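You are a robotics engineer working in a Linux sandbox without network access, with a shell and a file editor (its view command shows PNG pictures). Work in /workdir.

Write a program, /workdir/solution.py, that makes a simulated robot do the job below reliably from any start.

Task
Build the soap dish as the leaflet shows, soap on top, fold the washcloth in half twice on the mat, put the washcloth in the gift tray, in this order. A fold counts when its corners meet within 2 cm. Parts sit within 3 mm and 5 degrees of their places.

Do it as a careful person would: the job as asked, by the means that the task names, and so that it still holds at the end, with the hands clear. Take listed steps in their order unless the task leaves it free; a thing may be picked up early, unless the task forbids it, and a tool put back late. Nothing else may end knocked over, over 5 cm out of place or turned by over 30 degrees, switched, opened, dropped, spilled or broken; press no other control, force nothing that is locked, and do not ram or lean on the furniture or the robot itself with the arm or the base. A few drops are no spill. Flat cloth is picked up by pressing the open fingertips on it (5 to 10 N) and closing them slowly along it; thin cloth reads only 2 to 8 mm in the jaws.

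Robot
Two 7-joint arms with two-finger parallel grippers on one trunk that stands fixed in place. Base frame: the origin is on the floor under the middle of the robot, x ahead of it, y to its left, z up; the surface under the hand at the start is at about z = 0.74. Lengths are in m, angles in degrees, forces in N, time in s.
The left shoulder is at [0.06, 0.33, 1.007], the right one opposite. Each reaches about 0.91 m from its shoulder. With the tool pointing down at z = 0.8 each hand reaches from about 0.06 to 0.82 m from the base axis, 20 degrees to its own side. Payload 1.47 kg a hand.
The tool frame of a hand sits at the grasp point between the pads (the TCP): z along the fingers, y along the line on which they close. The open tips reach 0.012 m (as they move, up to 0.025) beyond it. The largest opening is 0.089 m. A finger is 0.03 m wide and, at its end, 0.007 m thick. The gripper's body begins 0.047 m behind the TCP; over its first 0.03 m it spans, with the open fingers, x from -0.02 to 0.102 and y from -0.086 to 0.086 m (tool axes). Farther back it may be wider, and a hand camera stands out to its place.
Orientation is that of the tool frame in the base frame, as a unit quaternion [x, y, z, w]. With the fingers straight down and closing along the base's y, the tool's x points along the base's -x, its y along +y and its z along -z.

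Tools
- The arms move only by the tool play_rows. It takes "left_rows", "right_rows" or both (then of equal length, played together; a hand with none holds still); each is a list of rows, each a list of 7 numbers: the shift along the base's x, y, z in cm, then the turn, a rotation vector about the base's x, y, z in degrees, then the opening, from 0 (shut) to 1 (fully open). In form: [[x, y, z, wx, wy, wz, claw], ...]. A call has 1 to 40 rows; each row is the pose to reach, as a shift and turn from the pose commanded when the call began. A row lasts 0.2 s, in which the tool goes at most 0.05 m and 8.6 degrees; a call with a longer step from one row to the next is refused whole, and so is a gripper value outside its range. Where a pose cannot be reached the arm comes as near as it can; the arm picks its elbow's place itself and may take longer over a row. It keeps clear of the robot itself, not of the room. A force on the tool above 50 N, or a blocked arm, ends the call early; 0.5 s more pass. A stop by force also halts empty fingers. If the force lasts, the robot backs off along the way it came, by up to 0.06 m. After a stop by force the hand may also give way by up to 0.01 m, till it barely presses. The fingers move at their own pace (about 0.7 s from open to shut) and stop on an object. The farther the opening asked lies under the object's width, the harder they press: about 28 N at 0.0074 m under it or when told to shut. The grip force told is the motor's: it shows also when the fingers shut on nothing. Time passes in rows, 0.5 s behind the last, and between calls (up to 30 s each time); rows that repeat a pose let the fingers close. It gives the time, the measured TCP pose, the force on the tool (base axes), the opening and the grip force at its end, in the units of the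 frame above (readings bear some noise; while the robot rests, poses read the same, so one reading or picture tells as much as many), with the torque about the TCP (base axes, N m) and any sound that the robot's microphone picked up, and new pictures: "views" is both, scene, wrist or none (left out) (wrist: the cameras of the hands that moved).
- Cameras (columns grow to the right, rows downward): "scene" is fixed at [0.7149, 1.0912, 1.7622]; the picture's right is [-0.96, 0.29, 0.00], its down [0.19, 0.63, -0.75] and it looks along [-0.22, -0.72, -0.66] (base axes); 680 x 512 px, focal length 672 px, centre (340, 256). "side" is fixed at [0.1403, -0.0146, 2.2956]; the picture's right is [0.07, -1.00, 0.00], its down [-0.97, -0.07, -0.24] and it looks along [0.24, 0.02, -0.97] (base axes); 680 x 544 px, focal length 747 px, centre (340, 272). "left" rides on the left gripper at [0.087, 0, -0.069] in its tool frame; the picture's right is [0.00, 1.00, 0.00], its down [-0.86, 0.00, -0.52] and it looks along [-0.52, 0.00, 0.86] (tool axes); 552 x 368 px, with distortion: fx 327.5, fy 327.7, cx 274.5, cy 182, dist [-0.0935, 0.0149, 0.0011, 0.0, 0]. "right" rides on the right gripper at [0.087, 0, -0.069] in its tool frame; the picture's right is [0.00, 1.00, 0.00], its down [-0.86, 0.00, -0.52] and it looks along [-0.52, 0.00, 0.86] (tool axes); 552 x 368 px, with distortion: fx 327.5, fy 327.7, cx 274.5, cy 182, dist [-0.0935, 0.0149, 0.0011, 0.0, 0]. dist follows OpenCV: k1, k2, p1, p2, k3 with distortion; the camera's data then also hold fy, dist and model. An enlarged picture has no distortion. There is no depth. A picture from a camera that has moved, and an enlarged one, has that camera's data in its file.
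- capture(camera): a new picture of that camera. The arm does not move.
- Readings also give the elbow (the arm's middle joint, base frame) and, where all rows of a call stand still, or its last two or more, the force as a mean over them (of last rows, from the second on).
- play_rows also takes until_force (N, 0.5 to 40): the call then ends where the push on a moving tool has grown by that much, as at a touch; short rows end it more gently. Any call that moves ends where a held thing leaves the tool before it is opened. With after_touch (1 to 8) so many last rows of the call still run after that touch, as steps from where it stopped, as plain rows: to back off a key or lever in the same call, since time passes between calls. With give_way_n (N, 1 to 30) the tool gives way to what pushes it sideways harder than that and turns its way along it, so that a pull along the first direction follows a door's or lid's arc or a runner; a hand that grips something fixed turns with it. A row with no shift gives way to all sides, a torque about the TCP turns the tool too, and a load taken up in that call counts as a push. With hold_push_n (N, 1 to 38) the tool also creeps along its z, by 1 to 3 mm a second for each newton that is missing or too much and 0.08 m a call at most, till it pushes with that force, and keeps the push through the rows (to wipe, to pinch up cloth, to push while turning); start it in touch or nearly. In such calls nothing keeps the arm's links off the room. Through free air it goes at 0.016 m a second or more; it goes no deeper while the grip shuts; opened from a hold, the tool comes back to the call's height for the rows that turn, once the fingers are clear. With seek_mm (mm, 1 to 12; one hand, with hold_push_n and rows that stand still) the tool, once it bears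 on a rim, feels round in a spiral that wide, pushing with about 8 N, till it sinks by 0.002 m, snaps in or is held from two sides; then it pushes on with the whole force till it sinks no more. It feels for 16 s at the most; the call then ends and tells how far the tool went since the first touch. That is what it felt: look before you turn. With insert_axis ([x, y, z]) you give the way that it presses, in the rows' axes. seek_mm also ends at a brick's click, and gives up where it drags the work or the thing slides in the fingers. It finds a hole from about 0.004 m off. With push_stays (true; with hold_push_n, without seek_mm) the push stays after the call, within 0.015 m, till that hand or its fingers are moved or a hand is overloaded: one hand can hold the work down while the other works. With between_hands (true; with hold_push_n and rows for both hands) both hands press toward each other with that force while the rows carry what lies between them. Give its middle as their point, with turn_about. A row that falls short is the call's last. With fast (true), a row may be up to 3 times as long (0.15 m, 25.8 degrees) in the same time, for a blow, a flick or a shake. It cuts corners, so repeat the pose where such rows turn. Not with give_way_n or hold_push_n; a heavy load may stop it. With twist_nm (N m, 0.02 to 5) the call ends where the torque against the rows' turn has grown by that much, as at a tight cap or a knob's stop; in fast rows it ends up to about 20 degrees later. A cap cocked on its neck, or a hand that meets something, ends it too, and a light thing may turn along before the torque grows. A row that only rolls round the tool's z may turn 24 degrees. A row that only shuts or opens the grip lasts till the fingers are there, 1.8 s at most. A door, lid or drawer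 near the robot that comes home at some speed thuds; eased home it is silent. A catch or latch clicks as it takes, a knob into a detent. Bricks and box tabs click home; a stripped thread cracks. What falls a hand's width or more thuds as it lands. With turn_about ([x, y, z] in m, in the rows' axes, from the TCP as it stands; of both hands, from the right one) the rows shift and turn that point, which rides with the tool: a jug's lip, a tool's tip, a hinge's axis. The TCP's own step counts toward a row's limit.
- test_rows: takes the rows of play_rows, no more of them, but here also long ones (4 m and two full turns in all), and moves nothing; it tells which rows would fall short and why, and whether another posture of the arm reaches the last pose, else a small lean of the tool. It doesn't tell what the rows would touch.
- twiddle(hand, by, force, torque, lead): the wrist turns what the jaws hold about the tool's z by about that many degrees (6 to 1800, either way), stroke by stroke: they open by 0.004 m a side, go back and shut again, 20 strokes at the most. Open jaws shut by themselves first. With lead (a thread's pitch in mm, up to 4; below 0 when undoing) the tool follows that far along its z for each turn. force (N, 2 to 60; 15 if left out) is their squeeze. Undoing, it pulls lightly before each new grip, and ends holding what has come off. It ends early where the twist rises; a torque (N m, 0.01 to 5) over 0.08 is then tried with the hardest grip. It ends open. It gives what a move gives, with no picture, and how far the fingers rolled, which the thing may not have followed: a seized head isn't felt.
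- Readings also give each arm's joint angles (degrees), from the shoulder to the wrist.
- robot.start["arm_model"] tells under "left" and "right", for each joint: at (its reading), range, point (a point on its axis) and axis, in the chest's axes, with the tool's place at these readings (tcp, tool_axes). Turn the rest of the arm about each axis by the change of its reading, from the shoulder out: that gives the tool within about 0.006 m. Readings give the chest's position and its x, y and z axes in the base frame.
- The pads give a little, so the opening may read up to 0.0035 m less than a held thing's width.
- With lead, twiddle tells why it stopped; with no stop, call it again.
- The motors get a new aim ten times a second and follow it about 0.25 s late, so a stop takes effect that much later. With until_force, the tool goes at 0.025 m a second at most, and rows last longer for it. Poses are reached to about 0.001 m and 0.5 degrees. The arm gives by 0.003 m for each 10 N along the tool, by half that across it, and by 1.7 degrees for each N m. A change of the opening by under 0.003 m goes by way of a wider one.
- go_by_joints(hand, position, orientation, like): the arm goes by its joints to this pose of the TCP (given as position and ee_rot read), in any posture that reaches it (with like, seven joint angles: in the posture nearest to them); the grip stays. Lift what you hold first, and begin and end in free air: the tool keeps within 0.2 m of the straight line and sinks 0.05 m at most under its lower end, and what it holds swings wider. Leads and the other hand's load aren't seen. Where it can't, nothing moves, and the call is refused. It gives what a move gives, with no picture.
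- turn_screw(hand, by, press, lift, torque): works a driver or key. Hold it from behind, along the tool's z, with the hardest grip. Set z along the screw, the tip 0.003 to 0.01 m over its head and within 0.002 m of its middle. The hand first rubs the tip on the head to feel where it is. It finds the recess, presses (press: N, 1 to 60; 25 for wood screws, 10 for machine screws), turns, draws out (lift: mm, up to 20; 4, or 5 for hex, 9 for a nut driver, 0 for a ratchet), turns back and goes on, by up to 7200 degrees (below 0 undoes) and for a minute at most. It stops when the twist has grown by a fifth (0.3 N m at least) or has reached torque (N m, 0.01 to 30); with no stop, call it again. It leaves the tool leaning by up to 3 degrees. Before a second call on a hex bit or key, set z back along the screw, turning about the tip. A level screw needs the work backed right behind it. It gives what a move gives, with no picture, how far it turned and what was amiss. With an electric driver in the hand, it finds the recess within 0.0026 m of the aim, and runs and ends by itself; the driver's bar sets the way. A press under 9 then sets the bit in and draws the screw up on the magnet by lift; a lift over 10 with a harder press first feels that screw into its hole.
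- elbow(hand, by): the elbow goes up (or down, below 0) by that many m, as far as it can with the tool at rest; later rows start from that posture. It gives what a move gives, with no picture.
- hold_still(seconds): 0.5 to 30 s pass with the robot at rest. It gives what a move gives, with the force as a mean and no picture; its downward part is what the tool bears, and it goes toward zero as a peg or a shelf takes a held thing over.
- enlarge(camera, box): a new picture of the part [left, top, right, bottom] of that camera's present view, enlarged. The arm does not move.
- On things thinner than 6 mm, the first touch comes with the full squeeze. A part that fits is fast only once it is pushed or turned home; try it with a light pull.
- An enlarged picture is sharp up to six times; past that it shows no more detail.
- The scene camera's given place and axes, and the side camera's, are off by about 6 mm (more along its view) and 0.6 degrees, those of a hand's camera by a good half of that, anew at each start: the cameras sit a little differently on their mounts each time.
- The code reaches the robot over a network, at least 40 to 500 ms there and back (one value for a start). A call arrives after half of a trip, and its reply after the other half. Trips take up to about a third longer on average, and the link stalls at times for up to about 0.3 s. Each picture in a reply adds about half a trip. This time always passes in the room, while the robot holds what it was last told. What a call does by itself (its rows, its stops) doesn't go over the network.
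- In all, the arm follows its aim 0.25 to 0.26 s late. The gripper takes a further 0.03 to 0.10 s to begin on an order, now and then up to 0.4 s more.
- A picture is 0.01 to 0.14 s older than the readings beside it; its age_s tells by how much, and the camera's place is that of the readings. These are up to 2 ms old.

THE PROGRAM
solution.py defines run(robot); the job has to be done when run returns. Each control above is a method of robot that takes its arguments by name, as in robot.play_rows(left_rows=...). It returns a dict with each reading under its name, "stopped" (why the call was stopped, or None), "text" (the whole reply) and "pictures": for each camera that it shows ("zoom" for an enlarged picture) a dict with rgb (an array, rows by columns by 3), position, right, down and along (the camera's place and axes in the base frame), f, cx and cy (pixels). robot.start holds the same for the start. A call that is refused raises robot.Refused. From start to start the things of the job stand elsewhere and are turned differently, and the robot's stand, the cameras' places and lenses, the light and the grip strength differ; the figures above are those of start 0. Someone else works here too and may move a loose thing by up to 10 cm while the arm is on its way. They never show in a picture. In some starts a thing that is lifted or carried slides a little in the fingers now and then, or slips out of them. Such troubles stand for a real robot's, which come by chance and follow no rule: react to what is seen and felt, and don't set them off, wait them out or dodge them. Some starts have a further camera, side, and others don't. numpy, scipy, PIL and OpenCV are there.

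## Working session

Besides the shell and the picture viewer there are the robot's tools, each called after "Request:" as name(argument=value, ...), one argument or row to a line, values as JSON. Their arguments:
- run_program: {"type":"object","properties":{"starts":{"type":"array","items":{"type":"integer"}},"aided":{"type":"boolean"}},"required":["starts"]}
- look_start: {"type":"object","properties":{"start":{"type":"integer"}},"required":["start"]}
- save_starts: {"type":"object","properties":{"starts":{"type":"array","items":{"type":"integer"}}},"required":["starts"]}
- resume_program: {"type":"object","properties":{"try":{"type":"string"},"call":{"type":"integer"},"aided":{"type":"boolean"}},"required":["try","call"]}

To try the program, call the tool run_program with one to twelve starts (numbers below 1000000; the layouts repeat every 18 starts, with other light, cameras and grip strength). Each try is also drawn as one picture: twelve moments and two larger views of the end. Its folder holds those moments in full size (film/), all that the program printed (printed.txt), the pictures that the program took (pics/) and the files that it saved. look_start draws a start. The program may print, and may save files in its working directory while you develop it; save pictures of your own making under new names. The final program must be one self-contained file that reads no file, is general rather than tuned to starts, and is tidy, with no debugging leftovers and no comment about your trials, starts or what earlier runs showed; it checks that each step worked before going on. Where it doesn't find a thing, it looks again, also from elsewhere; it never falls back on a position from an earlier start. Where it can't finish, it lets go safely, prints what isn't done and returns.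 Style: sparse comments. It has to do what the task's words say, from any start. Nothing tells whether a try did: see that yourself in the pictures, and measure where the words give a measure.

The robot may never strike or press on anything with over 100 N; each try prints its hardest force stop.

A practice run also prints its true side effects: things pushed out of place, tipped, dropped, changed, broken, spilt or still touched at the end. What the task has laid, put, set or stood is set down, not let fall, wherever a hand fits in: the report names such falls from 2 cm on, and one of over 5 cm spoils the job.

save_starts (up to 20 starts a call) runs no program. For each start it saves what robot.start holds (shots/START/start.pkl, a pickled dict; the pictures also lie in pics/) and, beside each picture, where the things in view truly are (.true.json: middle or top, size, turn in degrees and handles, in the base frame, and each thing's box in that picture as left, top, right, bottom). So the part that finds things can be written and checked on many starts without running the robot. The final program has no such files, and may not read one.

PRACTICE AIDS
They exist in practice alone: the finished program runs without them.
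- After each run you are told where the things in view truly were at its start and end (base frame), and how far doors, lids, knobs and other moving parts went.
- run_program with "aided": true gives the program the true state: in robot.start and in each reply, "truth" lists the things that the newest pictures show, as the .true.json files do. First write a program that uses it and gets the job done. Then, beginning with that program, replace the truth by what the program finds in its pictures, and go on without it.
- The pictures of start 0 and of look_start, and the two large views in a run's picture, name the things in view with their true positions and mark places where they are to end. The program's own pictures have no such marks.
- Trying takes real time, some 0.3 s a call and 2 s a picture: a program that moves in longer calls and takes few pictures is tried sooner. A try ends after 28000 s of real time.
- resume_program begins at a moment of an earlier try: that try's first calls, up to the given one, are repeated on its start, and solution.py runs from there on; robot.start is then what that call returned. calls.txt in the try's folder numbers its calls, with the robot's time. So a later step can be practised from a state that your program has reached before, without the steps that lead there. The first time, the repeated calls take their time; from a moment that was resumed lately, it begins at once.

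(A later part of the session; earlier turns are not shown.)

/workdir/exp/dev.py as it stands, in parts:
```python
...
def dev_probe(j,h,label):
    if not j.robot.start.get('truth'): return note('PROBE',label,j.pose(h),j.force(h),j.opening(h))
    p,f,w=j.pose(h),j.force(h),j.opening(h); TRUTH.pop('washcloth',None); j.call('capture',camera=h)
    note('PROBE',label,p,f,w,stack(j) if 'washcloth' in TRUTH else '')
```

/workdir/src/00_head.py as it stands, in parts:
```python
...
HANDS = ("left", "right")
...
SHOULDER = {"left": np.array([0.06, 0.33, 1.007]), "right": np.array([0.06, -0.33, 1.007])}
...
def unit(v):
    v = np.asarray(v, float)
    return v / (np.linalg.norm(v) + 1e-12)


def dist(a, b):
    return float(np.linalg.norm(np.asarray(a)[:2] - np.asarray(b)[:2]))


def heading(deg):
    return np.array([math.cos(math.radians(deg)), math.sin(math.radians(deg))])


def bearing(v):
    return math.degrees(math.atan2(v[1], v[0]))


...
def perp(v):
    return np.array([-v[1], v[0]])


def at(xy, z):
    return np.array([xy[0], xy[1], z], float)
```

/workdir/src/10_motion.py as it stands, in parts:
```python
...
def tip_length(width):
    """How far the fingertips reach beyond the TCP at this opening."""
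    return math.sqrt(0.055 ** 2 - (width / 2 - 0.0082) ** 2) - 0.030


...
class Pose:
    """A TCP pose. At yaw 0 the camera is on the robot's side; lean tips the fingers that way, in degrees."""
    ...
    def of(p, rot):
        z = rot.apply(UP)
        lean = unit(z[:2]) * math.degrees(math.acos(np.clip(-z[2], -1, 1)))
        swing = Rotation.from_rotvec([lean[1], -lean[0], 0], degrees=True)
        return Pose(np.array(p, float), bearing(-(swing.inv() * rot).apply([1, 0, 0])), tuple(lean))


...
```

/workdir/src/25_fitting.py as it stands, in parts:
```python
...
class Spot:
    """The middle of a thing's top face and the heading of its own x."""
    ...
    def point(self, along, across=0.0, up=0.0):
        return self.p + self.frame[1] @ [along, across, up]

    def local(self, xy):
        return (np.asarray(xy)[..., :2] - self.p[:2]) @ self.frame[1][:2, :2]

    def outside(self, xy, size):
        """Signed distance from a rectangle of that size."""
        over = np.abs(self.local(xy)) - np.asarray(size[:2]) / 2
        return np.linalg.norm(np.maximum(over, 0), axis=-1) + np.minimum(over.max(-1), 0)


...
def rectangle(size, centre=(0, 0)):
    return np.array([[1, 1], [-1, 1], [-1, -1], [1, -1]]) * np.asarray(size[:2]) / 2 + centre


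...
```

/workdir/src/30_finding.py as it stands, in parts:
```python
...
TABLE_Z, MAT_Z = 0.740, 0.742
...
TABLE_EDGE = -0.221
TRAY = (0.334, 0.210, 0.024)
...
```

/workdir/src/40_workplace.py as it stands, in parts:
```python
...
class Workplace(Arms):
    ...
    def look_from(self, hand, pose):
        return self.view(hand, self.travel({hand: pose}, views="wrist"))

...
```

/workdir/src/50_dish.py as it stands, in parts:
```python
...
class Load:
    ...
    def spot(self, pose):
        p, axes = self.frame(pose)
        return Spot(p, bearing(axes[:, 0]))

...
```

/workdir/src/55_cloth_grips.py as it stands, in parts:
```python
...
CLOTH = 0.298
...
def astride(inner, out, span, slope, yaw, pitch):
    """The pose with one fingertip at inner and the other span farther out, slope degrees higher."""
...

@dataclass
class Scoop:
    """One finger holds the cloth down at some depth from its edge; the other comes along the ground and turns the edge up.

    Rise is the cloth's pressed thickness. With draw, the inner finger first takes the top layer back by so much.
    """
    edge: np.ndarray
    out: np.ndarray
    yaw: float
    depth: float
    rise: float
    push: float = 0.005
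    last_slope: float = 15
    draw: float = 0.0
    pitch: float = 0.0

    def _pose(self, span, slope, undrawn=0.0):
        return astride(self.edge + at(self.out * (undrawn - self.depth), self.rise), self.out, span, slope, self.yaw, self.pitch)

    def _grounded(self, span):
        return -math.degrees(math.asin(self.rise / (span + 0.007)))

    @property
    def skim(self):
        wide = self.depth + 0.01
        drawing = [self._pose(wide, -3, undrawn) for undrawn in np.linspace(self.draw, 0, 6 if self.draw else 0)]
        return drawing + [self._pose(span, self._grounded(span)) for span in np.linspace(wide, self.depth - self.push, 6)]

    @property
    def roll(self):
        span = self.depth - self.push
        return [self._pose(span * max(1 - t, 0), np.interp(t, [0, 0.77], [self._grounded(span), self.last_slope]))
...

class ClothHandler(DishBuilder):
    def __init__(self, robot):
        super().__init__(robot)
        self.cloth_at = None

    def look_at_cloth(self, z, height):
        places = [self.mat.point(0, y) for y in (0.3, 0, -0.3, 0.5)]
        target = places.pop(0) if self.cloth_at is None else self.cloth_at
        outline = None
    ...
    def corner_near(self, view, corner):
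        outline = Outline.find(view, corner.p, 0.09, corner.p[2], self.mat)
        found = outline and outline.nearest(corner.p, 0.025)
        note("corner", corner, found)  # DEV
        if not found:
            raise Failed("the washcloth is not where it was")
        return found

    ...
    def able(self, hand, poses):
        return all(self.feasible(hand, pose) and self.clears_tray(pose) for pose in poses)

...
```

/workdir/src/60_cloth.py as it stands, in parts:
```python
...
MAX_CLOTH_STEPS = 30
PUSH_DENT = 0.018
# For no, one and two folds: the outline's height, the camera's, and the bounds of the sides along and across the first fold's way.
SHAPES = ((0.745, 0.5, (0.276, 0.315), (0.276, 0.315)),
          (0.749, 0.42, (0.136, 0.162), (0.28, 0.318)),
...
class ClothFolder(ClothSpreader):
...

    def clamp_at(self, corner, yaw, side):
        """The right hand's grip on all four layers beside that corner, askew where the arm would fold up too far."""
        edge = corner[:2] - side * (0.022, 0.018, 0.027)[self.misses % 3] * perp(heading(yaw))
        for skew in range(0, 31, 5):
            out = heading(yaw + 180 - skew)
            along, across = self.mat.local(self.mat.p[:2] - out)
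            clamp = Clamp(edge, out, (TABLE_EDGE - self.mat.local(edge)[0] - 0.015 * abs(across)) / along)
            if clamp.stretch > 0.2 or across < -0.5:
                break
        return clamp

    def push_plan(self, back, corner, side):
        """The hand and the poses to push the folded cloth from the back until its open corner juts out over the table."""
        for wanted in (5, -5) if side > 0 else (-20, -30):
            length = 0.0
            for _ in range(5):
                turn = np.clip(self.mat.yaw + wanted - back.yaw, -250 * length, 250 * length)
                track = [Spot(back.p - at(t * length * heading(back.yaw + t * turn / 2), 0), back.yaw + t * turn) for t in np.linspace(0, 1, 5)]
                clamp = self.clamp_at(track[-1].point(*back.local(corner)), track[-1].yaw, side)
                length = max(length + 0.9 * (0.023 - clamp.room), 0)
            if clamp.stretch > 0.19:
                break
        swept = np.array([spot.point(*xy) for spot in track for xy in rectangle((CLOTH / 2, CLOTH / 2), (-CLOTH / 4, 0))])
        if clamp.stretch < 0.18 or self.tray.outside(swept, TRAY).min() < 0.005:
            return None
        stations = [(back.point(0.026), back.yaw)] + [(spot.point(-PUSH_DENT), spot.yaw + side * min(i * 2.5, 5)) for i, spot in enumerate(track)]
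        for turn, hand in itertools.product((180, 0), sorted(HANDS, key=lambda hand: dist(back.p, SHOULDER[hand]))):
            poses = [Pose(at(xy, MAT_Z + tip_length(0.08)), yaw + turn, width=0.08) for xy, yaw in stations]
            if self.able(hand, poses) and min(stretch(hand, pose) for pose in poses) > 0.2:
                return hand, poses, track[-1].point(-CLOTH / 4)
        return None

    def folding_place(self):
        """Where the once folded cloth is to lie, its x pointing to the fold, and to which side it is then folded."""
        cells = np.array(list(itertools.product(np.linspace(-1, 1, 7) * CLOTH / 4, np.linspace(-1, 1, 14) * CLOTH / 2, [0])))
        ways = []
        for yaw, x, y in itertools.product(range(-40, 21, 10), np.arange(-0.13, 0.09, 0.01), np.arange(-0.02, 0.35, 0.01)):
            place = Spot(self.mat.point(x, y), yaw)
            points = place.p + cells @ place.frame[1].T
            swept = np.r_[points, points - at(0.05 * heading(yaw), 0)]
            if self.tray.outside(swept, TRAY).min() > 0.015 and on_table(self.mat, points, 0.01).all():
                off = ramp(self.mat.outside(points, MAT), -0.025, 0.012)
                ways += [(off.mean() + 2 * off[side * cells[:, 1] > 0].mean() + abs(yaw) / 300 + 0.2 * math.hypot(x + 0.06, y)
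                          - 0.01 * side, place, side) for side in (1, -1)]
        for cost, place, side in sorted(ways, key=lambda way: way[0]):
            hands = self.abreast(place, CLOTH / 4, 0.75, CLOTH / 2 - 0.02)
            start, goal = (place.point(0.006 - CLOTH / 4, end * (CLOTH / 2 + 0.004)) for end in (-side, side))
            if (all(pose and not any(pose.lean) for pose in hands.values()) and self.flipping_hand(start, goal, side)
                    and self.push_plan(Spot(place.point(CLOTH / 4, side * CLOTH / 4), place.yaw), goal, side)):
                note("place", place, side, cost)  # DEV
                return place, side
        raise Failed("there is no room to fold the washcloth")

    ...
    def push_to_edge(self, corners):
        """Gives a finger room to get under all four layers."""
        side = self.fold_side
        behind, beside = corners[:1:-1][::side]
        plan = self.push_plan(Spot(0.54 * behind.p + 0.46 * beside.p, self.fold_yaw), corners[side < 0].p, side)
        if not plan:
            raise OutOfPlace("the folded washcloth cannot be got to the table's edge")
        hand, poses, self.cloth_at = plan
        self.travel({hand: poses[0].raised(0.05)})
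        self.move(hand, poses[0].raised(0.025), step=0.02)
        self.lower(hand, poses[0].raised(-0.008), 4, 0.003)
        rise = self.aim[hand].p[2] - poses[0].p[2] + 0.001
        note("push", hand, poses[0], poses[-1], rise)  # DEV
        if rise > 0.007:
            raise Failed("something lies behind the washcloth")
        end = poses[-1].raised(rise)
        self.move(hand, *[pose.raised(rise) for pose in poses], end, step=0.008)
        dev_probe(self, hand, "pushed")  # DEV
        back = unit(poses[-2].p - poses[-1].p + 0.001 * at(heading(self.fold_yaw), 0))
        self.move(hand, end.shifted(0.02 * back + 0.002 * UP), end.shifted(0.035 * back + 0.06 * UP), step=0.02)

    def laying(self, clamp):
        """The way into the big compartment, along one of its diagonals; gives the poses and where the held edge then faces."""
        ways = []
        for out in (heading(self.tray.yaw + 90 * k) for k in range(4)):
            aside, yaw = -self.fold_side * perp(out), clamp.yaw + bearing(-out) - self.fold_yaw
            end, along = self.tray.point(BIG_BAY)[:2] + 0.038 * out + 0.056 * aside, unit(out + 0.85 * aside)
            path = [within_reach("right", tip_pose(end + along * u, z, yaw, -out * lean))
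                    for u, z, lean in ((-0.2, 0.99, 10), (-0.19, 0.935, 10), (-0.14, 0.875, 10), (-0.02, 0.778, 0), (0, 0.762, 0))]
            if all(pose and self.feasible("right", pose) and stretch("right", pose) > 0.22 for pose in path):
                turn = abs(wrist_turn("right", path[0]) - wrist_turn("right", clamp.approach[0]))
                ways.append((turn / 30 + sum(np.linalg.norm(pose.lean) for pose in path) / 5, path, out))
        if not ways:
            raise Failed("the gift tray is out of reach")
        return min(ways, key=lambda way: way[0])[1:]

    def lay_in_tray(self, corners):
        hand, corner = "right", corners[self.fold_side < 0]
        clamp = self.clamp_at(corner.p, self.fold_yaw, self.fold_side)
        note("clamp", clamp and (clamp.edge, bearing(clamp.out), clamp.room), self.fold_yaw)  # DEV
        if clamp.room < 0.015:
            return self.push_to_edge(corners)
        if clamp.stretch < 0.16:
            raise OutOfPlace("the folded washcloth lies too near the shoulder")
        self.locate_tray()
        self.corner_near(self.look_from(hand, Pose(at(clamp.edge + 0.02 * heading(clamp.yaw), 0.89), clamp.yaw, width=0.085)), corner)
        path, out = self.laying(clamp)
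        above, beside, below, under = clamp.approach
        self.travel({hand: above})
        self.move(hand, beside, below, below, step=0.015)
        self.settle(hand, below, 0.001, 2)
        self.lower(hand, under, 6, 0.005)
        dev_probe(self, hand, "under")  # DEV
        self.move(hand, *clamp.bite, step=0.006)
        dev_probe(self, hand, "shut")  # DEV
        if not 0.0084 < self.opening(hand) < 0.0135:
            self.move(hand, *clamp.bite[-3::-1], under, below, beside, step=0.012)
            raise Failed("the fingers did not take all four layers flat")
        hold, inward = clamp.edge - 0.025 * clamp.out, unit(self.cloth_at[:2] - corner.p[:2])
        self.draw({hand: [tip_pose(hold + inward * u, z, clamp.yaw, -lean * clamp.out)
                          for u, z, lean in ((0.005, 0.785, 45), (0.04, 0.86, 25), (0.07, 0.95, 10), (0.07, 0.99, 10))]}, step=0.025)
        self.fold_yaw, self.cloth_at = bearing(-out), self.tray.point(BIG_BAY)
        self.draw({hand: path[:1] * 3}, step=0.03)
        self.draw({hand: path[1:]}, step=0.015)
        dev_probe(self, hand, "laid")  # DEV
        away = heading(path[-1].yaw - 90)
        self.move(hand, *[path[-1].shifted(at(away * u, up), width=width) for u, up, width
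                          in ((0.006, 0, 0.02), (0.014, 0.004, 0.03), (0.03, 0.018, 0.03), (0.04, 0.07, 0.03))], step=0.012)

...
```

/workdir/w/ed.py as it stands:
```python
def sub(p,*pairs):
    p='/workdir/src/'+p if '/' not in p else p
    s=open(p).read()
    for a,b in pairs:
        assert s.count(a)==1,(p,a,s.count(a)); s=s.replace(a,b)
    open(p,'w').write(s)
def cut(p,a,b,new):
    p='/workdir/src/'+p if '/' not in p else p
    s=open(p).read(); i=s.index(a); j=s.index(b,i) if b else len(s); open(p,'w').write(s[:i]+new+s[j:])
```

```bash
cd /workdir && cat w/ed.py && cat w/t24.py && cat src/40_workplace.py && cat src/35_outline.py
```

```text
def sub(p,*pairs):
    p='/workdir/src/'+p if '/' not in p else p
    s=open(p).read()
    for a,b in pairs:
        assert s.count(a)==1,(p,a,s.count(a)); s=s.replace(a,b)
    open(p,'w').write(s)
def cut(p,a,b,new):
    p='/workdir/src/'+p if '/' not in p else p
    s=open(p).read(); i=s.index(a); j=s.index(b,i) if b else len(s); open(p,'w').write(s[:i]+new+s[j:])
"""offline check of folding_place / laying for all layouts"""
exec(open('/workdir/w/lib.py').read())
import time
class R: pass
def job(s):
    r=R(); r.start=start(s); j=ClothFolder(r); T=things(s)
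    m=T['mat'][0]; j.mat=Spot(np.array(m['top']),wrap(m['yaw'],90))
    i=T['gift tray inside'][0]; y=wrap(i['yaw']+90)
    j.tray=Spot(at(np.array(i['top'][:2])-BIG_BAY*heading(y),.764),y); j.dish=dish_in(j.tray)
    if 'soap dish' in T: assert dist(j.dish.p,T['soap dish'][0]['centre'])<.02
    return j,T
if __name__=='__main__':
  for s in map(int,sys.argv[1:] or range(18)):
    j,T=job(s); t0=time.time()
    print(s,'mat',np.round(j.mat.p[:2],2),round(j.mat.yaw),'tray',np.round(j.tray.p[:2]-j.mat.p[:2],2),round(j.tray.yaw),'lane',round(j.lane()-j.mat.p[1],2),end=' ')
    try: place,side=j.folding_place()
    except Failed as e: print(e); continue
    j.fold_side=side
    st,goal=(place.point(0.006 - CLOTH / 4, end * (CLOTH / 2 + 0.004)) for end in (-side, side))
    q=np.array([place.point(a*CLOTH/4,b*CLOTH/2*side) for a in (-1,1) for b in (0,1)]); q2=np.array([place.point(a*CLOTH/4,-CLOTH/2*side) for a in (-1,1)])
    hand,poses,c=j.push_plan(Spot(place.point(CLOTH / 4, side * CLOTH / 4), place.yaw), goal, side)
    y=wrap(poses[-1].yaw-5*side,180); cl=j.clamp_at(c[:2]+(-heading(y)+side*perp(heading(y)))*CLOTH/4,y,side); j.fold_yaw=y
    path,out=j.laying(cl)
    print('place',np.round(place.p[:2]-j.mat.p[:2],2),place.yaw,side,'off',np.round(j.mat.outside(np.r_[q,q2],MAT)*1000).astype(int),j.flipping_hand(st,goal,side),'push',hand,round(poses[0].yaw),round(poses[-1].yaw),round(dist(poses[0].p,poses[-1].p),2),'clamp',np.round(cl.edge,2),round(bearing(cl.out)),round(stretch('right',cl.approach[2]),2),'lay',round(bearing(out)),round(time.time()-t0,1))
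# ---------------------------------------------------------------- getting about and looking

CRUISE = 0.86
GRIPPER = np.array([[0.115, 0.03, -0.05], [0.115, -0.03, -0.05], [-0.02, 0.09, -0.047], [-0.02, -0.09, -0.047], [0, 0, 0.025]])


def other(hand):
    return HANDS[hand == "left"]


class Workplace(Arms):
    def __init__(self, robot):
        super().__init__(robot)
        self.mount = {h: np.zeros(6) for h in HANDS}
        self.cast = {}
        self.mat = self.tray = None

    def view(self, hand, reply=None):
        picture = (reply or self.call("capture", camera=hand))["pictures"][hand]
        if hand not in self.cast:
            self.cast[hand] = cast_of(picture["rgb"])
        return View(picture, self.mount[hand], self.cast[hand], self.opening(hand))

    def has_room(self, pose):
        """Whether the hand keeps clear of the leaflet behind the mat and the shelf by the table's right corner."""
        x, y, z = (pose.p + GRIPPER @ pose.axes.T - self.mat.p).T
        leaflet = (x > 0.185 + 0.5 * z) & (np.abs(y) < 0.35) & (z < 0.29)
        return not (leaflet | (x < -0.24) & (y < -0.54)).any()

    def feasible(self, hand, pose):
        return (stretch(hand, pose) < 0.636 and 22 < wrist_turn(hand, pose) < 338
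                and SIDE[hand] * pose.p[1] > -0.3 and self.has_room(pose))

    def parking(self, hand):
        aside = 0.54 if hand == "left" else 0.42 - self.mat.p[1]
        return Pose(np.array([0.38, SIDE[hand] * aside, 1.0]), 180 + SIDE[hand] * 10, width=MAX_OPEN)

    def travel(self, goals, **options):
        """Takes empty hands over everything on the table to these poses; an idle hand makes room."""
        for hand in HANDS:
            if hand not in goals and not self.arrived(hand, self.parking(hand), 0.03):
                self.travel_all({hand: self.parking(hand)})
        return self.travel_all(goals, **options)

    def travel_all(self, goals, **options):
        for attempt in range(3):
            paths = {}
            for hand, goal in goals.items():
                self.raise_elbow(hand)
                now = self.aim[hand]
                floor = CRUISE if dist(now.p, goal.p) > 0.03 or abs(wrap(now.yaw - goal.yaw)) > 20 else 0
                paths[hand] = [now.level(max(now.p[2], floor), width=None), goal.level(max(goal.p[2], floor)), goal, goal]
            reply = self.move_all(paths, step=0.07, turn=20, fast=True, **options)
            short = [hand for hand, goal in goals.items() if not self.arrived(hand, goal, 0.03 if goal.p[2] > 0.9 else 0.009)]
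            if not short:
                return reply
            note("short", short, reply["stopped"], [(self.pose(h), goals[h], self.last[h + "_joint angles"]) for h in short])  # DEV
            if reply["stopped"] and "left the tool" not in reply["stopped"]:
                self.move_all({hand: path[:1] for hand, path in paths.items()})
                break
            if attempt:
                for hand in short:
                    self.change_posture(hand, goals[hand])
        raise Failed(f"the {short[0]} arm does not get to {np.round(goals[short[0]].p, 2)}")

    def change_posture(self, hand, goal):
        self.move(hand, self.aim[hand].level(max(self.aim[hand].p[2], 0.93)))
        goal = goal.level(max(goal.p[2], 0.93))
        try:
            self.call("go_by_joints", hand=hand, position=goal.p.tolist(), orientation=goal.rot.as_quat().tolist(),
                      like=[0, 10, 0, 110, 0, 55, SIDE[hand] * (wrist_turn(hand, goal) - 180)])
        except self.robot.Refused:
            return
        self.aim[hand] = self.pose(hand)

    def look_from(self, hand, pose):
        return self.view(hand, self.travel({hand: pose}, views="wrist"))

    def look(self, hand, target, height, aside=(0, 0)):
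        """Near the shoulder the hand is turned so that the arm need not fold up, which swings the elbow out."""
        for lift, turn in itertools.product(np.arange(0, 0.3, 0.04), range(0, 121, 30)):
            pose = viewing_pose(hand, at(target, TABLE_Z), height + lift, 180 + SIDE[hand] * turn, aside)
            if self.has_room(pose) and stretch(hand, pose) > 0.27:
                break
        return self.look_from(hand, replace(pose, width=MAX_OPEN))

    def locate_mat(self):
        views = {h: [] for h in HANDS}
        for x, y, height in ((0.62, 0.22, 0.52), (0.7, 0.3, 0.56), (0.52, 0.3, 0.56)):
            poses = {h: viewing_pose(h, np.array([x, SIDE[h] * (y + 0.04), TABLE_Z]), height) for h in HANDS}
            reply = self.travel({h: replace(pose, width=MAX_OPEN) for h, pose in poses.items()}, views="wrist")
            for hand in HANDS:
                views[hand].append(self.view(hand, reply))
            self.mat = find_mat(views["left"] + views["right"])
            if self.mat:
                return views
        raise Failed("the mat is nowhere to be seen")

    def locate_tray(self, views=()):
        """Finds the tray roughly, then from above its middle."""
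        guess = find_tray(views, self.mat) if views else self.tray
        for offset in ((0, -0.3), (0.05, -0.1), (-0.05, -0.38), (0.1, -0.35), (0, 0.1)):
            for _ in range(2):
                target = guess.p if guess else self.mat.point(*offset)
                guess = find_tray([self.look("right", target, 0.42)], self.mat)
                note("tray", guess)  # DEV
                if not guess:
                    break
                if guess.score > 0.5 and dist(guess.p, target) < 0.07:
                    self.tray = guess
                    return
            guess = None
        raise Failed("the gift tray is nowhere to be seen")

    def round_views(self, hand, spot, z):
        """Pictures with the tool over the spot, a quarter turn apart."""
        poses = [within_reach(hand, Pose(at(spot.p, z), spot.yaw + 90 * k, width=MAX_OPEN)) for k in range(4)]
        poses = sorted((p for p in poses if p and self.feasible(hand, p)), key=lambda p: wrist_turn(hand, p))
        return [self.look_from(hand, pose) for pose in poses]

    def calibrate(self, hand, views, shape, guess, height, span):
        """Finds how the camera sits on its mount, from views of one known shape."""
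        singles = [fit_spot([v], shape, search_edges(v, shape, guess, span, np.arange(-6, 7, 1.5), np.linspace(-1, 1, 5) * height),
                            height / 2 + 1e-5)[0] for v in views]
        note("singles", singles)  # DEV
        good = [(v, s) for v, s in zip(views, singles) if s.score > 0.45]
        if len(good) < 2:
            return None
        views, singles = zip(*good)
        spot, mount = fit_spot(views, shape, replace(singles[0], p=at(singles[0].p, guess.p[2])), height / 8 + 1e-5,
                               with_mount=True, firsts=[s.frame for s in singles], reaches=(1.5, 1.5, 1.5))
        note("calibrated", hand, spot, np.round(mount * 1000, 1))  # DEV
        if spot.score < 0.4:
            return None
        self.mount[hand] = mount
        return spot

    def calibrate_left(self, views):
        for along, across in ((-0.175, 0.175), (0.1, 0.175)):
            views = views + self.round_views("left", Spot(self.mat.point(along, across), self.mat.yaw), 0.88)
            mat = self.calibrate("left", views, MAT_RIM, self.mat, 0, 0.018)
            if mat:
                self.mat = mat
                return
        raise Failed("the left camera does not make out the mat's edges")

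    def lower(self, hand, goal, force=6, step=0.004):
        """Goes there slowly; tells whether it touched something on the way."""
        for _ in range(4):
            start, rest = self.pose(hand).p, self.force(hand)
            reply = self.move(hand, goal, step=step, until_force=force)
            if not reply["stopped"]:
                return False
            if ("force" not in reply["stopped"] or np.linalg.norm(self.force(hand) - rest) > 0.45 * force
                    or np.linalg.norm(self.pose(hand).p - start) < 0.0007):
                break
        return True
# ---------------------------------------------------------------- the cloth's outline

def resampled(line, spacing=0.001):
    closed = np.r_[line, line[:1]]
    length = np.r_[0, np.cumsum(np.linalg.norm(np.diff(closed, axis=0), axis=1))]
    return np.stack([np.interp(np.arange(0, length[-1], spacing), length, closed[:, i]) for i in range(2)], -1)


def smoothed(line, sigma):
    return ndimage.gaussian_filter1d(line, sigma, axis=0, mode="wrap")


def fit_line(points):
    """Its middle, its direction from first to last, and the points' scatter about it."""
    middle = points.mean(0)
    _, spread, axes = np.linalg.svd(points - middle, full_matrices=False)
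    return middle, axes[0] * np.sign(axes[0] @ (points[-1] - points[0])), spread[1] / math.sqrt(len(points))


class Outline:
    """The edge of the cloth in a view, taken to lie at height z: points a millimetre apart, anticlockwise."""

    def __init__(self, view, line, z):
        self.z = z
        self.points = resampled(smoothed(resampled(line), 1.5))
        self._snap(view)
        around = self.points[:, None] + 0.004 * np.array([heading(a) for a in range(0, 360, 60)])
        self.in_view = view.sees(np.insert(around, 2, z, axis=-1)).all(1)
        self.whole = self.in_view.all()
        moments = cv2.moments(np.float32(self.points))
        self.area = moments["m00"]
        self.centre = np.array([moments["m10"], moments["m01"]]) / self.area
        self.corners = self._corners()

    @staticmethod
    def find(view, centre, half, z, mat):
        plan = Plan(view, centre, half, z)
        mask = np.uint8((plan.green > 0.5) & (plan.points[..., 0] > mat.p[0] - 0.24))
        lines = cv2.findContours(cv2.morphologyEx(mask, cv2.MORPH_OPEN, disc(1)), cv2.RETR_EXTERNAL, cv2.CHAIN_APPROX_NONE)[0]
        line = max(lines, key=cv2.contourArea, default=None)
        if line is None or cv2.contourArea(line) < 600:
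            return None
        return Outline(view, plan.xy(line[::int(np.sign(cv2.contourArea(line, True))), 0]), z)

    def _snap(self, view):
        """Moves the points onto the steepest change of colour."""
        line = smoothed(self.points, 2)
        along = np.roll(line, -1, 0) - np.roll(line, 1, 0)
        out = along[:, ::-1] * [1, -1] / np.linalg.norm(along, axis=1, keepdims=True)
        pixel = np.linalg.norm(view.origin - at(line.mean(0), self.z)) / view.k[0, 0]
        steps = np.linspace(-3.5, 3.5, 29) * pixel
        probe = np.insert(self.points[:, None] + out[:, None] * steps[:, None], 2, self.z, axis=-1)
        colours = smoothed(view.sample(np.float32(view.rgb), view.project(probe)), 1.5)
        slope = np.linalg.norm(colours[:, 4:] - colours[:, :-4], axis=-1) ** 4 + 1e-6
        self.points = resampled(self.points + out * smoothed(slope @ steps[2:-2] / slope.sum(1), 1.5)[:, None])

    def _corners(self):
        """Spots that head outward; the score is high where two straight edges meet sharply at a right angle."""
        n = len(self.points)
        before, after = self.points - np.roll(self.points, 12, 0), np.roll(self.points, -12, 0) - self.points
        bend = np.degrees(np.arctan2(before[:, 0] * after[:, 1] - before[:, 1] * after[:, 0], (before * after).sum(1)))
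        corners = []
        for i in np.flatnonzero((bend == ndimage.maximum_filter1d(bend, 25, mode="wrap")) & (bend > 32)):
            if not self.in_view[np.arange(i - 14, i + 15) % n].all():
                continue
            (p, u, rough_p), (q, v, rough_q) = (fit_line(self.points[(i + np.arange(*span)) % n]) for span in ((-22, -3), (4, 23)))
            angle = abs(wrap(bearing(v) - bearing(u)))
            apex = p + u * np.linalg.lstsq(np.c_[u, -v], q - p, rcond=None)[0][0]
            blunt = dist(apex, self.points[i])
            score = (np.interp(angle, [30, 75, 110, 160], [0.1, 1, 1, 0.5]) * np.interp(blunt, [0.002, 0.006], [1, 0.35])
                     * np.interp(rough_p + rough_q, [0.0004, 0.0016], [1, 0.5]))
            corners.append(Spot(at(apex if blunt < 0.004 else self.points[i], self.z), bearing(u - v), float(score)))
        return corners

    def nearest(self, xy, within):
        near = [c for c in self.corners if dist(c.p, xy) < within]
        return min(near, key=lambda c: dist(c.p, xy) - within * c.score, default=None)

    def between(self, a, b):
        """The points from one corner on to the other."""
        i, j = (np.linalg.norm(self.points - c.p[:2], axis=1).argmin() for c in (a, b))
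        return np.roll(self.points, -i, 0)[:(j - i) % len(self.points) + 1]

    def box(self):
        """The smallest rectangle round it; its x lies along the shorter side."""
        centre, size, yaw = cv2.minAreaRect(np.float32(self.points * 1000))
        return Spot(at(np.array(centre) / 1000, self.z), wrap(yaw + 90 * (size[0] > size[1]), 180), size=tuple(sorted(np.array(size) / 1000)))
```

```bash
cd /workdir && grep -A1 " cloth " runs/068_start8/log.txt runs/064_start8/log.txt| cut -c1-330
```

```text
runs/068_start8/log.txt:#2 t396 cloth 0.246 <455.4,36.4,756.0 y87.0 s0.00> [0.1519 0.1544] [<525.4,-38.0,756.0 y-44.3 s0.89> <528.6,108.5,756.0 y55.3 s0.66> <386.6,115.9,756.0 y132.7 s1.00> <378.3,-36.1,756.0 y-130.3 s0.85>] 
runs/068_start8/log.txt-   TRUE [[386, 117, 752], [390, 116, 759], [392, 105, 769], [387, 107, 745]] open 0.26 top 0.775 d01 4 d23 5 d02 13 d13 9 d03 10 d12 11
--
runs/068_start8/log.txt:#9 t412 cloth 0.235 <346.9,28.5,756.0 y-83.9 s0.00> [0.1471 0.1502] [<425.6,-30.9,756.0 y-32.3 s0.89> <412.1,106.5,756.0 y53.1 s0.98> <271.3,92.6,756.0 y143.0 s0.90> <285.4,-50.7,756.0 y-124.4 s0.87>] 
runs/068_start8/log.txt-   TRUE [[269, 94, 739], [271, 94, 751], [269, 80, 760], [278, 85, 731]] open 0.25 top 0.781 d01 2 d23 10 d02 14 d13 11 d03 13 d12 14
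--
runs/068_start8/log.txt:#23 t453 cloth 0.255 <540.4,-460.5,756.0 y-58.4 s0.00> [0.1551 0.1562] [<639.9,-489.5,756.0 y-14.0 s0.98> <569.0,-356.9,756.0 y71.4 s0.89> <440.8,-433.9,756.0 y166.0 s0.97> <518.6,-565.9,756.0 y-97.4 s0.90>] 
runs/068_start8/log.txt-   TRUE [[570, -358, 754], [566, -362, 761], [551, -371, 770], [562, -364, 747]] open 0.26 top 0.776 d01 6 d23 13 d02 23 d13 4 d03 10 d12 17
--
runs/064_start8/log.txt:#2 t396 cloth 0.246 <455.4,36.5,756.0 y87.1 s0.00> [0.1518 0.1546] [<525.6,-37.9,756.0 y-43.9 s0.89> <528.5,108.4,756.0 y55.3 s0.66> <386.6,115.9,756.0 y132.6 s1.00> <378.4,-36.1,756.0 y-130.2 s0.89>] 
runs/064_start8/log.txt-   TRUE [[386, 117, 752], [390, 116, 759], [392, 105, 769], [387, 107, 745]] open 0.26 top 0.775 d01 4 d23 5 d02 13 d13 9 d03 10 d12 11
--
runs/064_start8/log.txt:#11 t414 cloth 0.241 <348.0,27.1,756.0 y-85.0 s0.00> [0.148 0.1507] [<427.0,-35.6,756.0 y-36.8 s0.92> <414.0,106.4,756.0 y54.2 s1.00> <274.7,93.0,756.0 y133.5 s0.84> <283.4,-50.7,756.0 y-128.0 s0.88>] 
runs/064_start8/log.txt-   TRUE [[271, 95, 740], [273, 95, 752], [271, 82, 761], [280, 86, 732]] open 0.25 top 0.779 d01 2 d23 10 d02 13 d13 11 d03 13 d12 13
--
runs/064_start8/log.txt:#20 t430 cloth 0.218 <335.9,26.5,756.0 y7.1 s0.00> [0.1434 0.1499] [<416.3,-34.4,756.0 y-31.6 s0.93> <396.7,94.7,756.0 y50.7 s0.86> <370.3,104.3,756.0 y74.7 s0.06> <271.9,91.8,756.0 y141.9 s0.43> <275.6,-51.6,756.0 y-128.3 s0.76>] 
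runs/064_start8/log.txt-   TRUE [[267, 95, 733], [266, 95, 745], [262, 79, 752], [278, 86, 727]] open 0.23 top 0.792 d01 1 d23 17 d02 17 d13 15 d03 14 d12 16
--
runs/064_start8/log.txt:#28 t445 cloth 0.164 <324.5,27.8,756.0 y2.8 s0.00> [0.1103 0.148] [<383.7,-40.9,756.0 y-36.1 s1.00> <367.2,86.5,756.0 y28.2 s0.16> <348.0,101.6,756.0 y72.2 s0.06> <272.1,92.5,756.0 y146.8 s0.86> <272.7,-41.7,756.0 y-144.4 s0.82>] 
runs/064_start8/log.txt-   TRUE [[276, 103, 706], [266, 101, 713], [258, 84, 712], [290, 95, 713]] open 0.21 top 0.792 d01 10 d23 34 d02 26 d13 25 d03 16 d12 19
```

```bash
cd /workdir && python3 - <<'E'
exec(open('w/ed.py').read())
sub('35_outline.py',('mat.p[0] - 0.24','mat.p[0] - 0.26'))
cut('55_cloth_grips.py','@dataclass\nclass Clamp','class ClothHandler','''@dataclass
class Clamp:
    """One finger goes under an edge that juts out over the table by room; the other comes down on top.

    The jaws are canted along the edge, since upper layers creep toward the crease as they are squeezed.
    """
    edge: np.ndarray
    out: np.ndarray
    room: float
    cant: Rotation

    def _pose(self, off_table, z, span=0.085):
        lower = at(self.edge + self.out * (off_table - self.room), TABLE_Z + z)
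        level = astride(lower - unit(at(self.out, -1)) * span, self.out, span, -45, bearing(self.out) + 90, 0)
        return replace(Pose.of(lower + self.cant.apply(level.p - lower), self.cant * level.rot), width=span)

    @property
    def approach(self):
        return [self._pose(0.05, 0.06), self._pose(0.05, -0.005), self._pose(0.035, -0.03), self._pose(0.004, -0.028)]

    @property
    def stretch(self):
        return min(stretch("right", pose) for pose in self.approach)

    @property
    def bite(self):
        lifting = [self._pose(0.003, -0.005, 0.08), self._pose(-0.002, 0.01, 0.07)]
        return lifting + [self._pose(-0.01, 0.021, span) for span in (*np.linspace(0.06, 0, 10), 0)]


''')
cut('60_cloth.py','    def clamp_at','    def folding_place','''    def clamp_at(self, corner, yaw, side):
        """The right hand's grip on all four layers beside that corner, askew where the arm would fold up too far."""
        edge = corner[:2] - side * (0.025, 0.021, 0.03)[self.misses % 3] * perp(heading(yaw))
        for skew in range(0, 21 if side > 0 else 1, 5):
            out = heading(yaw + 180 - skew)
            along, across = self.mat.local(self.mat.p[:2] - out)
            cant = Rotation.from_rotvec(at(heading(yaw), 0) * side * (CANT - 0.8 * skew), degrees=True)
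            clamp = Clamp(edge, out, (TABLE_EDGE - self.mat.local(edge)[0] - 0.015 * abs(across)) / along, cant)
            if clamp.stretch > 0.2:
                break
        return clamp

    def push_plan(self, back, corner, side):
        """The hand and the poses to push the folded cloth from the back until its open corner juts out over the table."""
        length = 0.0
        for _ in range(5):
            turn = np.clip(self.mat.yaw + 4 * side - back.yaw, -6, 6) * min(length / 0.1, 1)
            track = [Spot(back.p - at(t * length * heading(back.yaw + t * turn / 2), 0), back.yaw + t * turn) for t in np.linspace(0, 1, 5)]
            clamp = self.clamp_at(track[-1].point(*back.local(corner)), track[-1].yaw, side)
            length = max(length + 0.9 * (0.023 - clamp.room), 0)
        swept = np.array([spot.point(*xy) for spot in track for xy in rectangle((CLOTH / 2, CLOTH / 2), (-CLOTH / 4, 0))])
        if clamp.stretch < 0.175 or self.tray.outside(swept, TRAY).min() < 0.005 or not -9 < side * (track[-1].yaw - self.mat.yaw) < 20:
            return None
        stations = [(back.point(0.026), back.yaw)] + [(spot.point(-PUSH_DENT), spot.yaw + side * min(i * 2.5, 5)) for i, spot in enumerate(track)]
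        for turn, hand in itertools.product((180, 0), sorted(HANDS, key=lambda hand: dist(back.p, SHOULDER[hand]))):
            poses = [Pose(at(xy, MAT_Z + tip_length(0.08)), yaw + turn, width=0.08) for xy, yaw in stations]
            if self.able(hand, poses) and min(stretch(hand, pose) for pose in poses) > 0.2:
                return hand, poses, track[-1].point(-CLOTH / 4)
        return None

''')
sub('60_cloth.py',('PUSH_DENT = 0.018\n','PUSH_DENT = 0.018\nCANT = 20\n'),('range(-40, 21, 10)','range(-20, 21, 10)'),
 ('clamp.yaw + bearing(-out) - self.fold_yaw','bearing(clamp.out) + 90 + bearing(-out) - self.fold_yaw'),
 ('if clamp.room < 0.015:','if clamp.room < 0.012:'),
 ('''        self.corner_near(self.look_from(hand, Pose(at(clamp.edge + 0.02 * heading(clamp.yaw), 0.89), clamp.yaw, width=0.085)), corner)
''','''        yaw = bearing(clamp.out) + 90
        self.corner_near(self.look_from(hand, Pose(at(clamp.edge + 0.02 * heading(yaw), 0.89), yaw, width=0.085)), corner)
'''),
 ('''        dev_probe(self, hand, "under")  # DEV\n''',''),
 ('''        hold, inward = clamp.edge - 0.025 * clamp.out,''','''        hold, inward = clamp.edge - 0.03 * clamp.out,'''),
 ('z, clamp.yaw, -lean','z, yaw, -lean'),('(0.005, 0.785, 45)','(0.01, 0.8, 40)'),
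 ('''        dev_probe(self, hand, "laid")  # DEV\n''',''),('''        dev_probe(self, hand, "pushed")  # DEV\n''',''))
E
python3 build.py exp/dev.py exp/r1.py && python3 w/undef.py && sed -i "s/round(stretch('right',cl.approach\[2\]),2)/round(cl.stretch,2)/" w/t24.py && python3 w/t24.py; cat exp/r1.py
```

```text
2130 lines
undefined {}
self attrs set()
unused ['build_dish', 'save_state'] ['T0']
0 mat [ 0.56 -0.04] 0 tray [-0.01 -0.37] -15 lane 0.0 place [-0.06  0.  ] 0 -1 off [ -40  -26 -161  -26  -26  -26] right push right 180 171 0.16 clamp [ 0.31 -0.15] 176 0.2 lay 165 0.9
1 mat [ 0.61 -0.04] 0 tray [ 0.01 -0.27] 42 lane 0.11 place [-0.07  0.04] 0 -1 off [ -30  -30 -135  -66   14   14] right push right 180 171 0.15 clamp [ 0.36 -0.11] 176 0.26 lay -138 0.7
2 mat [ 0.56 -0.04] 0 tray [-0.03 -0.34] -176 lane 0.0 place [-0.06  0.  ] 0 -1 off [ -40  -26 -161  -26  -26  -26] right push right 180 171 0.16 clamp [ 0.31 -0.15] 176 0.2 lay -176 0.9
3 mat [ 0.66 -0.09] 0 tray [-0.04 -0.38] -107 lane 0.0 place [-0.06  0.01] 0 -1 off [ -40  -36 -161  -36  -16  -16] right push right 180 171 0.16 clamp [ 0.41 -0.19] 176 0.22 lay 163 0.9
4 mat [0.56 0.01] 0 tray [ 0.   -0.36] 136 lane 0.01 place [-0.06  0.  ] 0 1 off [ -40  -26 -161  -26  -26  -26] left push left 180 189 0.16 clamp [0.31 0.12] -176 0.31 lay 136 0.8
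5 mat [ 0.71 -0.04] 0 tray [-0.02 -0.35] 117 lane 0.02 place [-0.1   0.01] 10 -1 off [  -2  -25 -148  -51   24   -5] right push right 190 179 0.14 clamp [ 0.46 -0.16] -176 0.25 lay -153 2.0
6 mat [ 0.61 -0.09] 0 tray [-0.   -0.24] -18 lane 0.09 place [-0.04  0.1 ] 10 -1 off [ -62  -88  -62 -116   59   85] right push right 190 179 0.2 clamp [ 0.36 -0.13] -176 0.21 lay 162 1.8
7 mat [ 0.56 -0.14] 0 tray [-0.02 -0.24] 176 lane 0.07 place [-0.01  0.06] -20 -1 off [ -90  -44 -115  -70   50    0] right push right 160 161 0.18 clamp [ 0.31 -0.15] 166 0.24 lay 86 1.8
8 mat [ 0.51 -0.04] 0 tray [-0.   -0.37] -57 lane 0.01 place [-0.06  0.  ] 0 1 off [ -40  -26 -161  -26  -26  -26] left push left 180 189 0.16 clamp [0.26 0.07] -176 0.25 lay 123 0.6
9 mat [0.56 0.06] 0 tray [ 0.   -0.34] -58 lane 0.03 place [-0.06  0.02] -10 -1 off [ -42  -16 -162  -35    5  -21] left push right 170 171 0.14 clamp [ 0.31 -0.03] 176 0.32 lay 122 1.1
10 mat [0.51 0.01] 0 tray [-0.01 -0.36] 8 lane 0.0 place [-0.06  0.  ] 0 1 off [ -40  -26 -161  -26  -26  -26] left push left 180 189 0.16 clamp [0.26 0.12] -176 0.3 lay 98 0.6
11 mat [ 0.66 -0.14] 0 tray [-0.05 -0.39] 93 lane 0.0 place [-0.06  0.01] 0 -1 off [ -40  -36 -161  -36  -16  -16] right push right 180 171 0.16 clamp [ 0.41 -0.24] 176 0.18 lay -177 0.7
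12 mat [ 0.61 -0.19] 0 tray [-0.02 -0.1 ] -122 lane 0.28 place [-0.07  0.25] -20 -1 off [100  16  50 -90 240 190] left push right 160 159 0.12 clamp [ 0.36 -0.02] 164 0.38 lay 148 0.8
13 mat [ 0.51 -0.09] 0 tray [-0.01 -0.39] 74 lane 0.0 place [-0.06  0.  ] 0 1 off [ -40  -26 -161  -26  -26  -26] right push right 180 189 0.16 clamp [0.26 0.02] 179 0.22 lay 74 0.6
14 mat [ 0.51 -0.29] 0 tray [-0.09 -0.36] -87 lane 0.15 place [-0.05  0.01] -10 1 off [ -52   -5 -152  -31  -26  -25] right push right 170 181 0.19 clamp [ 0.26 -0.14] 156 0.17 lay 93 2.2
15 mat [0.61 0.01] 0 tray [-0.01 -0.35] 14 lane 0.0 place [-0.06  0.  ] 0 1 off [ -40  -26 -161  -26  -26  -26] left push left 180 189 0.16 clamp [0.36 0.12] -176 0.32 lay 104 0.6
16 mat [ 0.51 -0.09] 0 tray [-0.   -0.24] -82 lane 0.12 place [-0.05  0.11] -10 -1 off [ -52  -26  -78 -125   95   69] right push right 170 171 0.15 clamp [ 0.26 -0.09] 176 0.25 lay 98 1.0
17 mat [0.56 0.01] 0 tray [ 0.03 -0.28] -13 lane 0.04 place [-0.05  0.02] -20 -1 off [ -55   -4 -155  -30   10  -40] left push right 160 161 0.14 clamp [ 0.31 -0.05] 166 0.33 lay 77 2.3
def run(robot):
    j=ClothFolder(robot); JOB[0]=j; V=variant(); load_state(j,'/workdir/runs/'+V['st']+'.pkl'); note('DISH DONE')
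    globals().update(V.get('g',{}))
    for t in robot.start.get('truth',[]): TRUTH[t['name']]=t
    guarded(lambda: (j.fold_cloth(),note('ALL DONE')))
```

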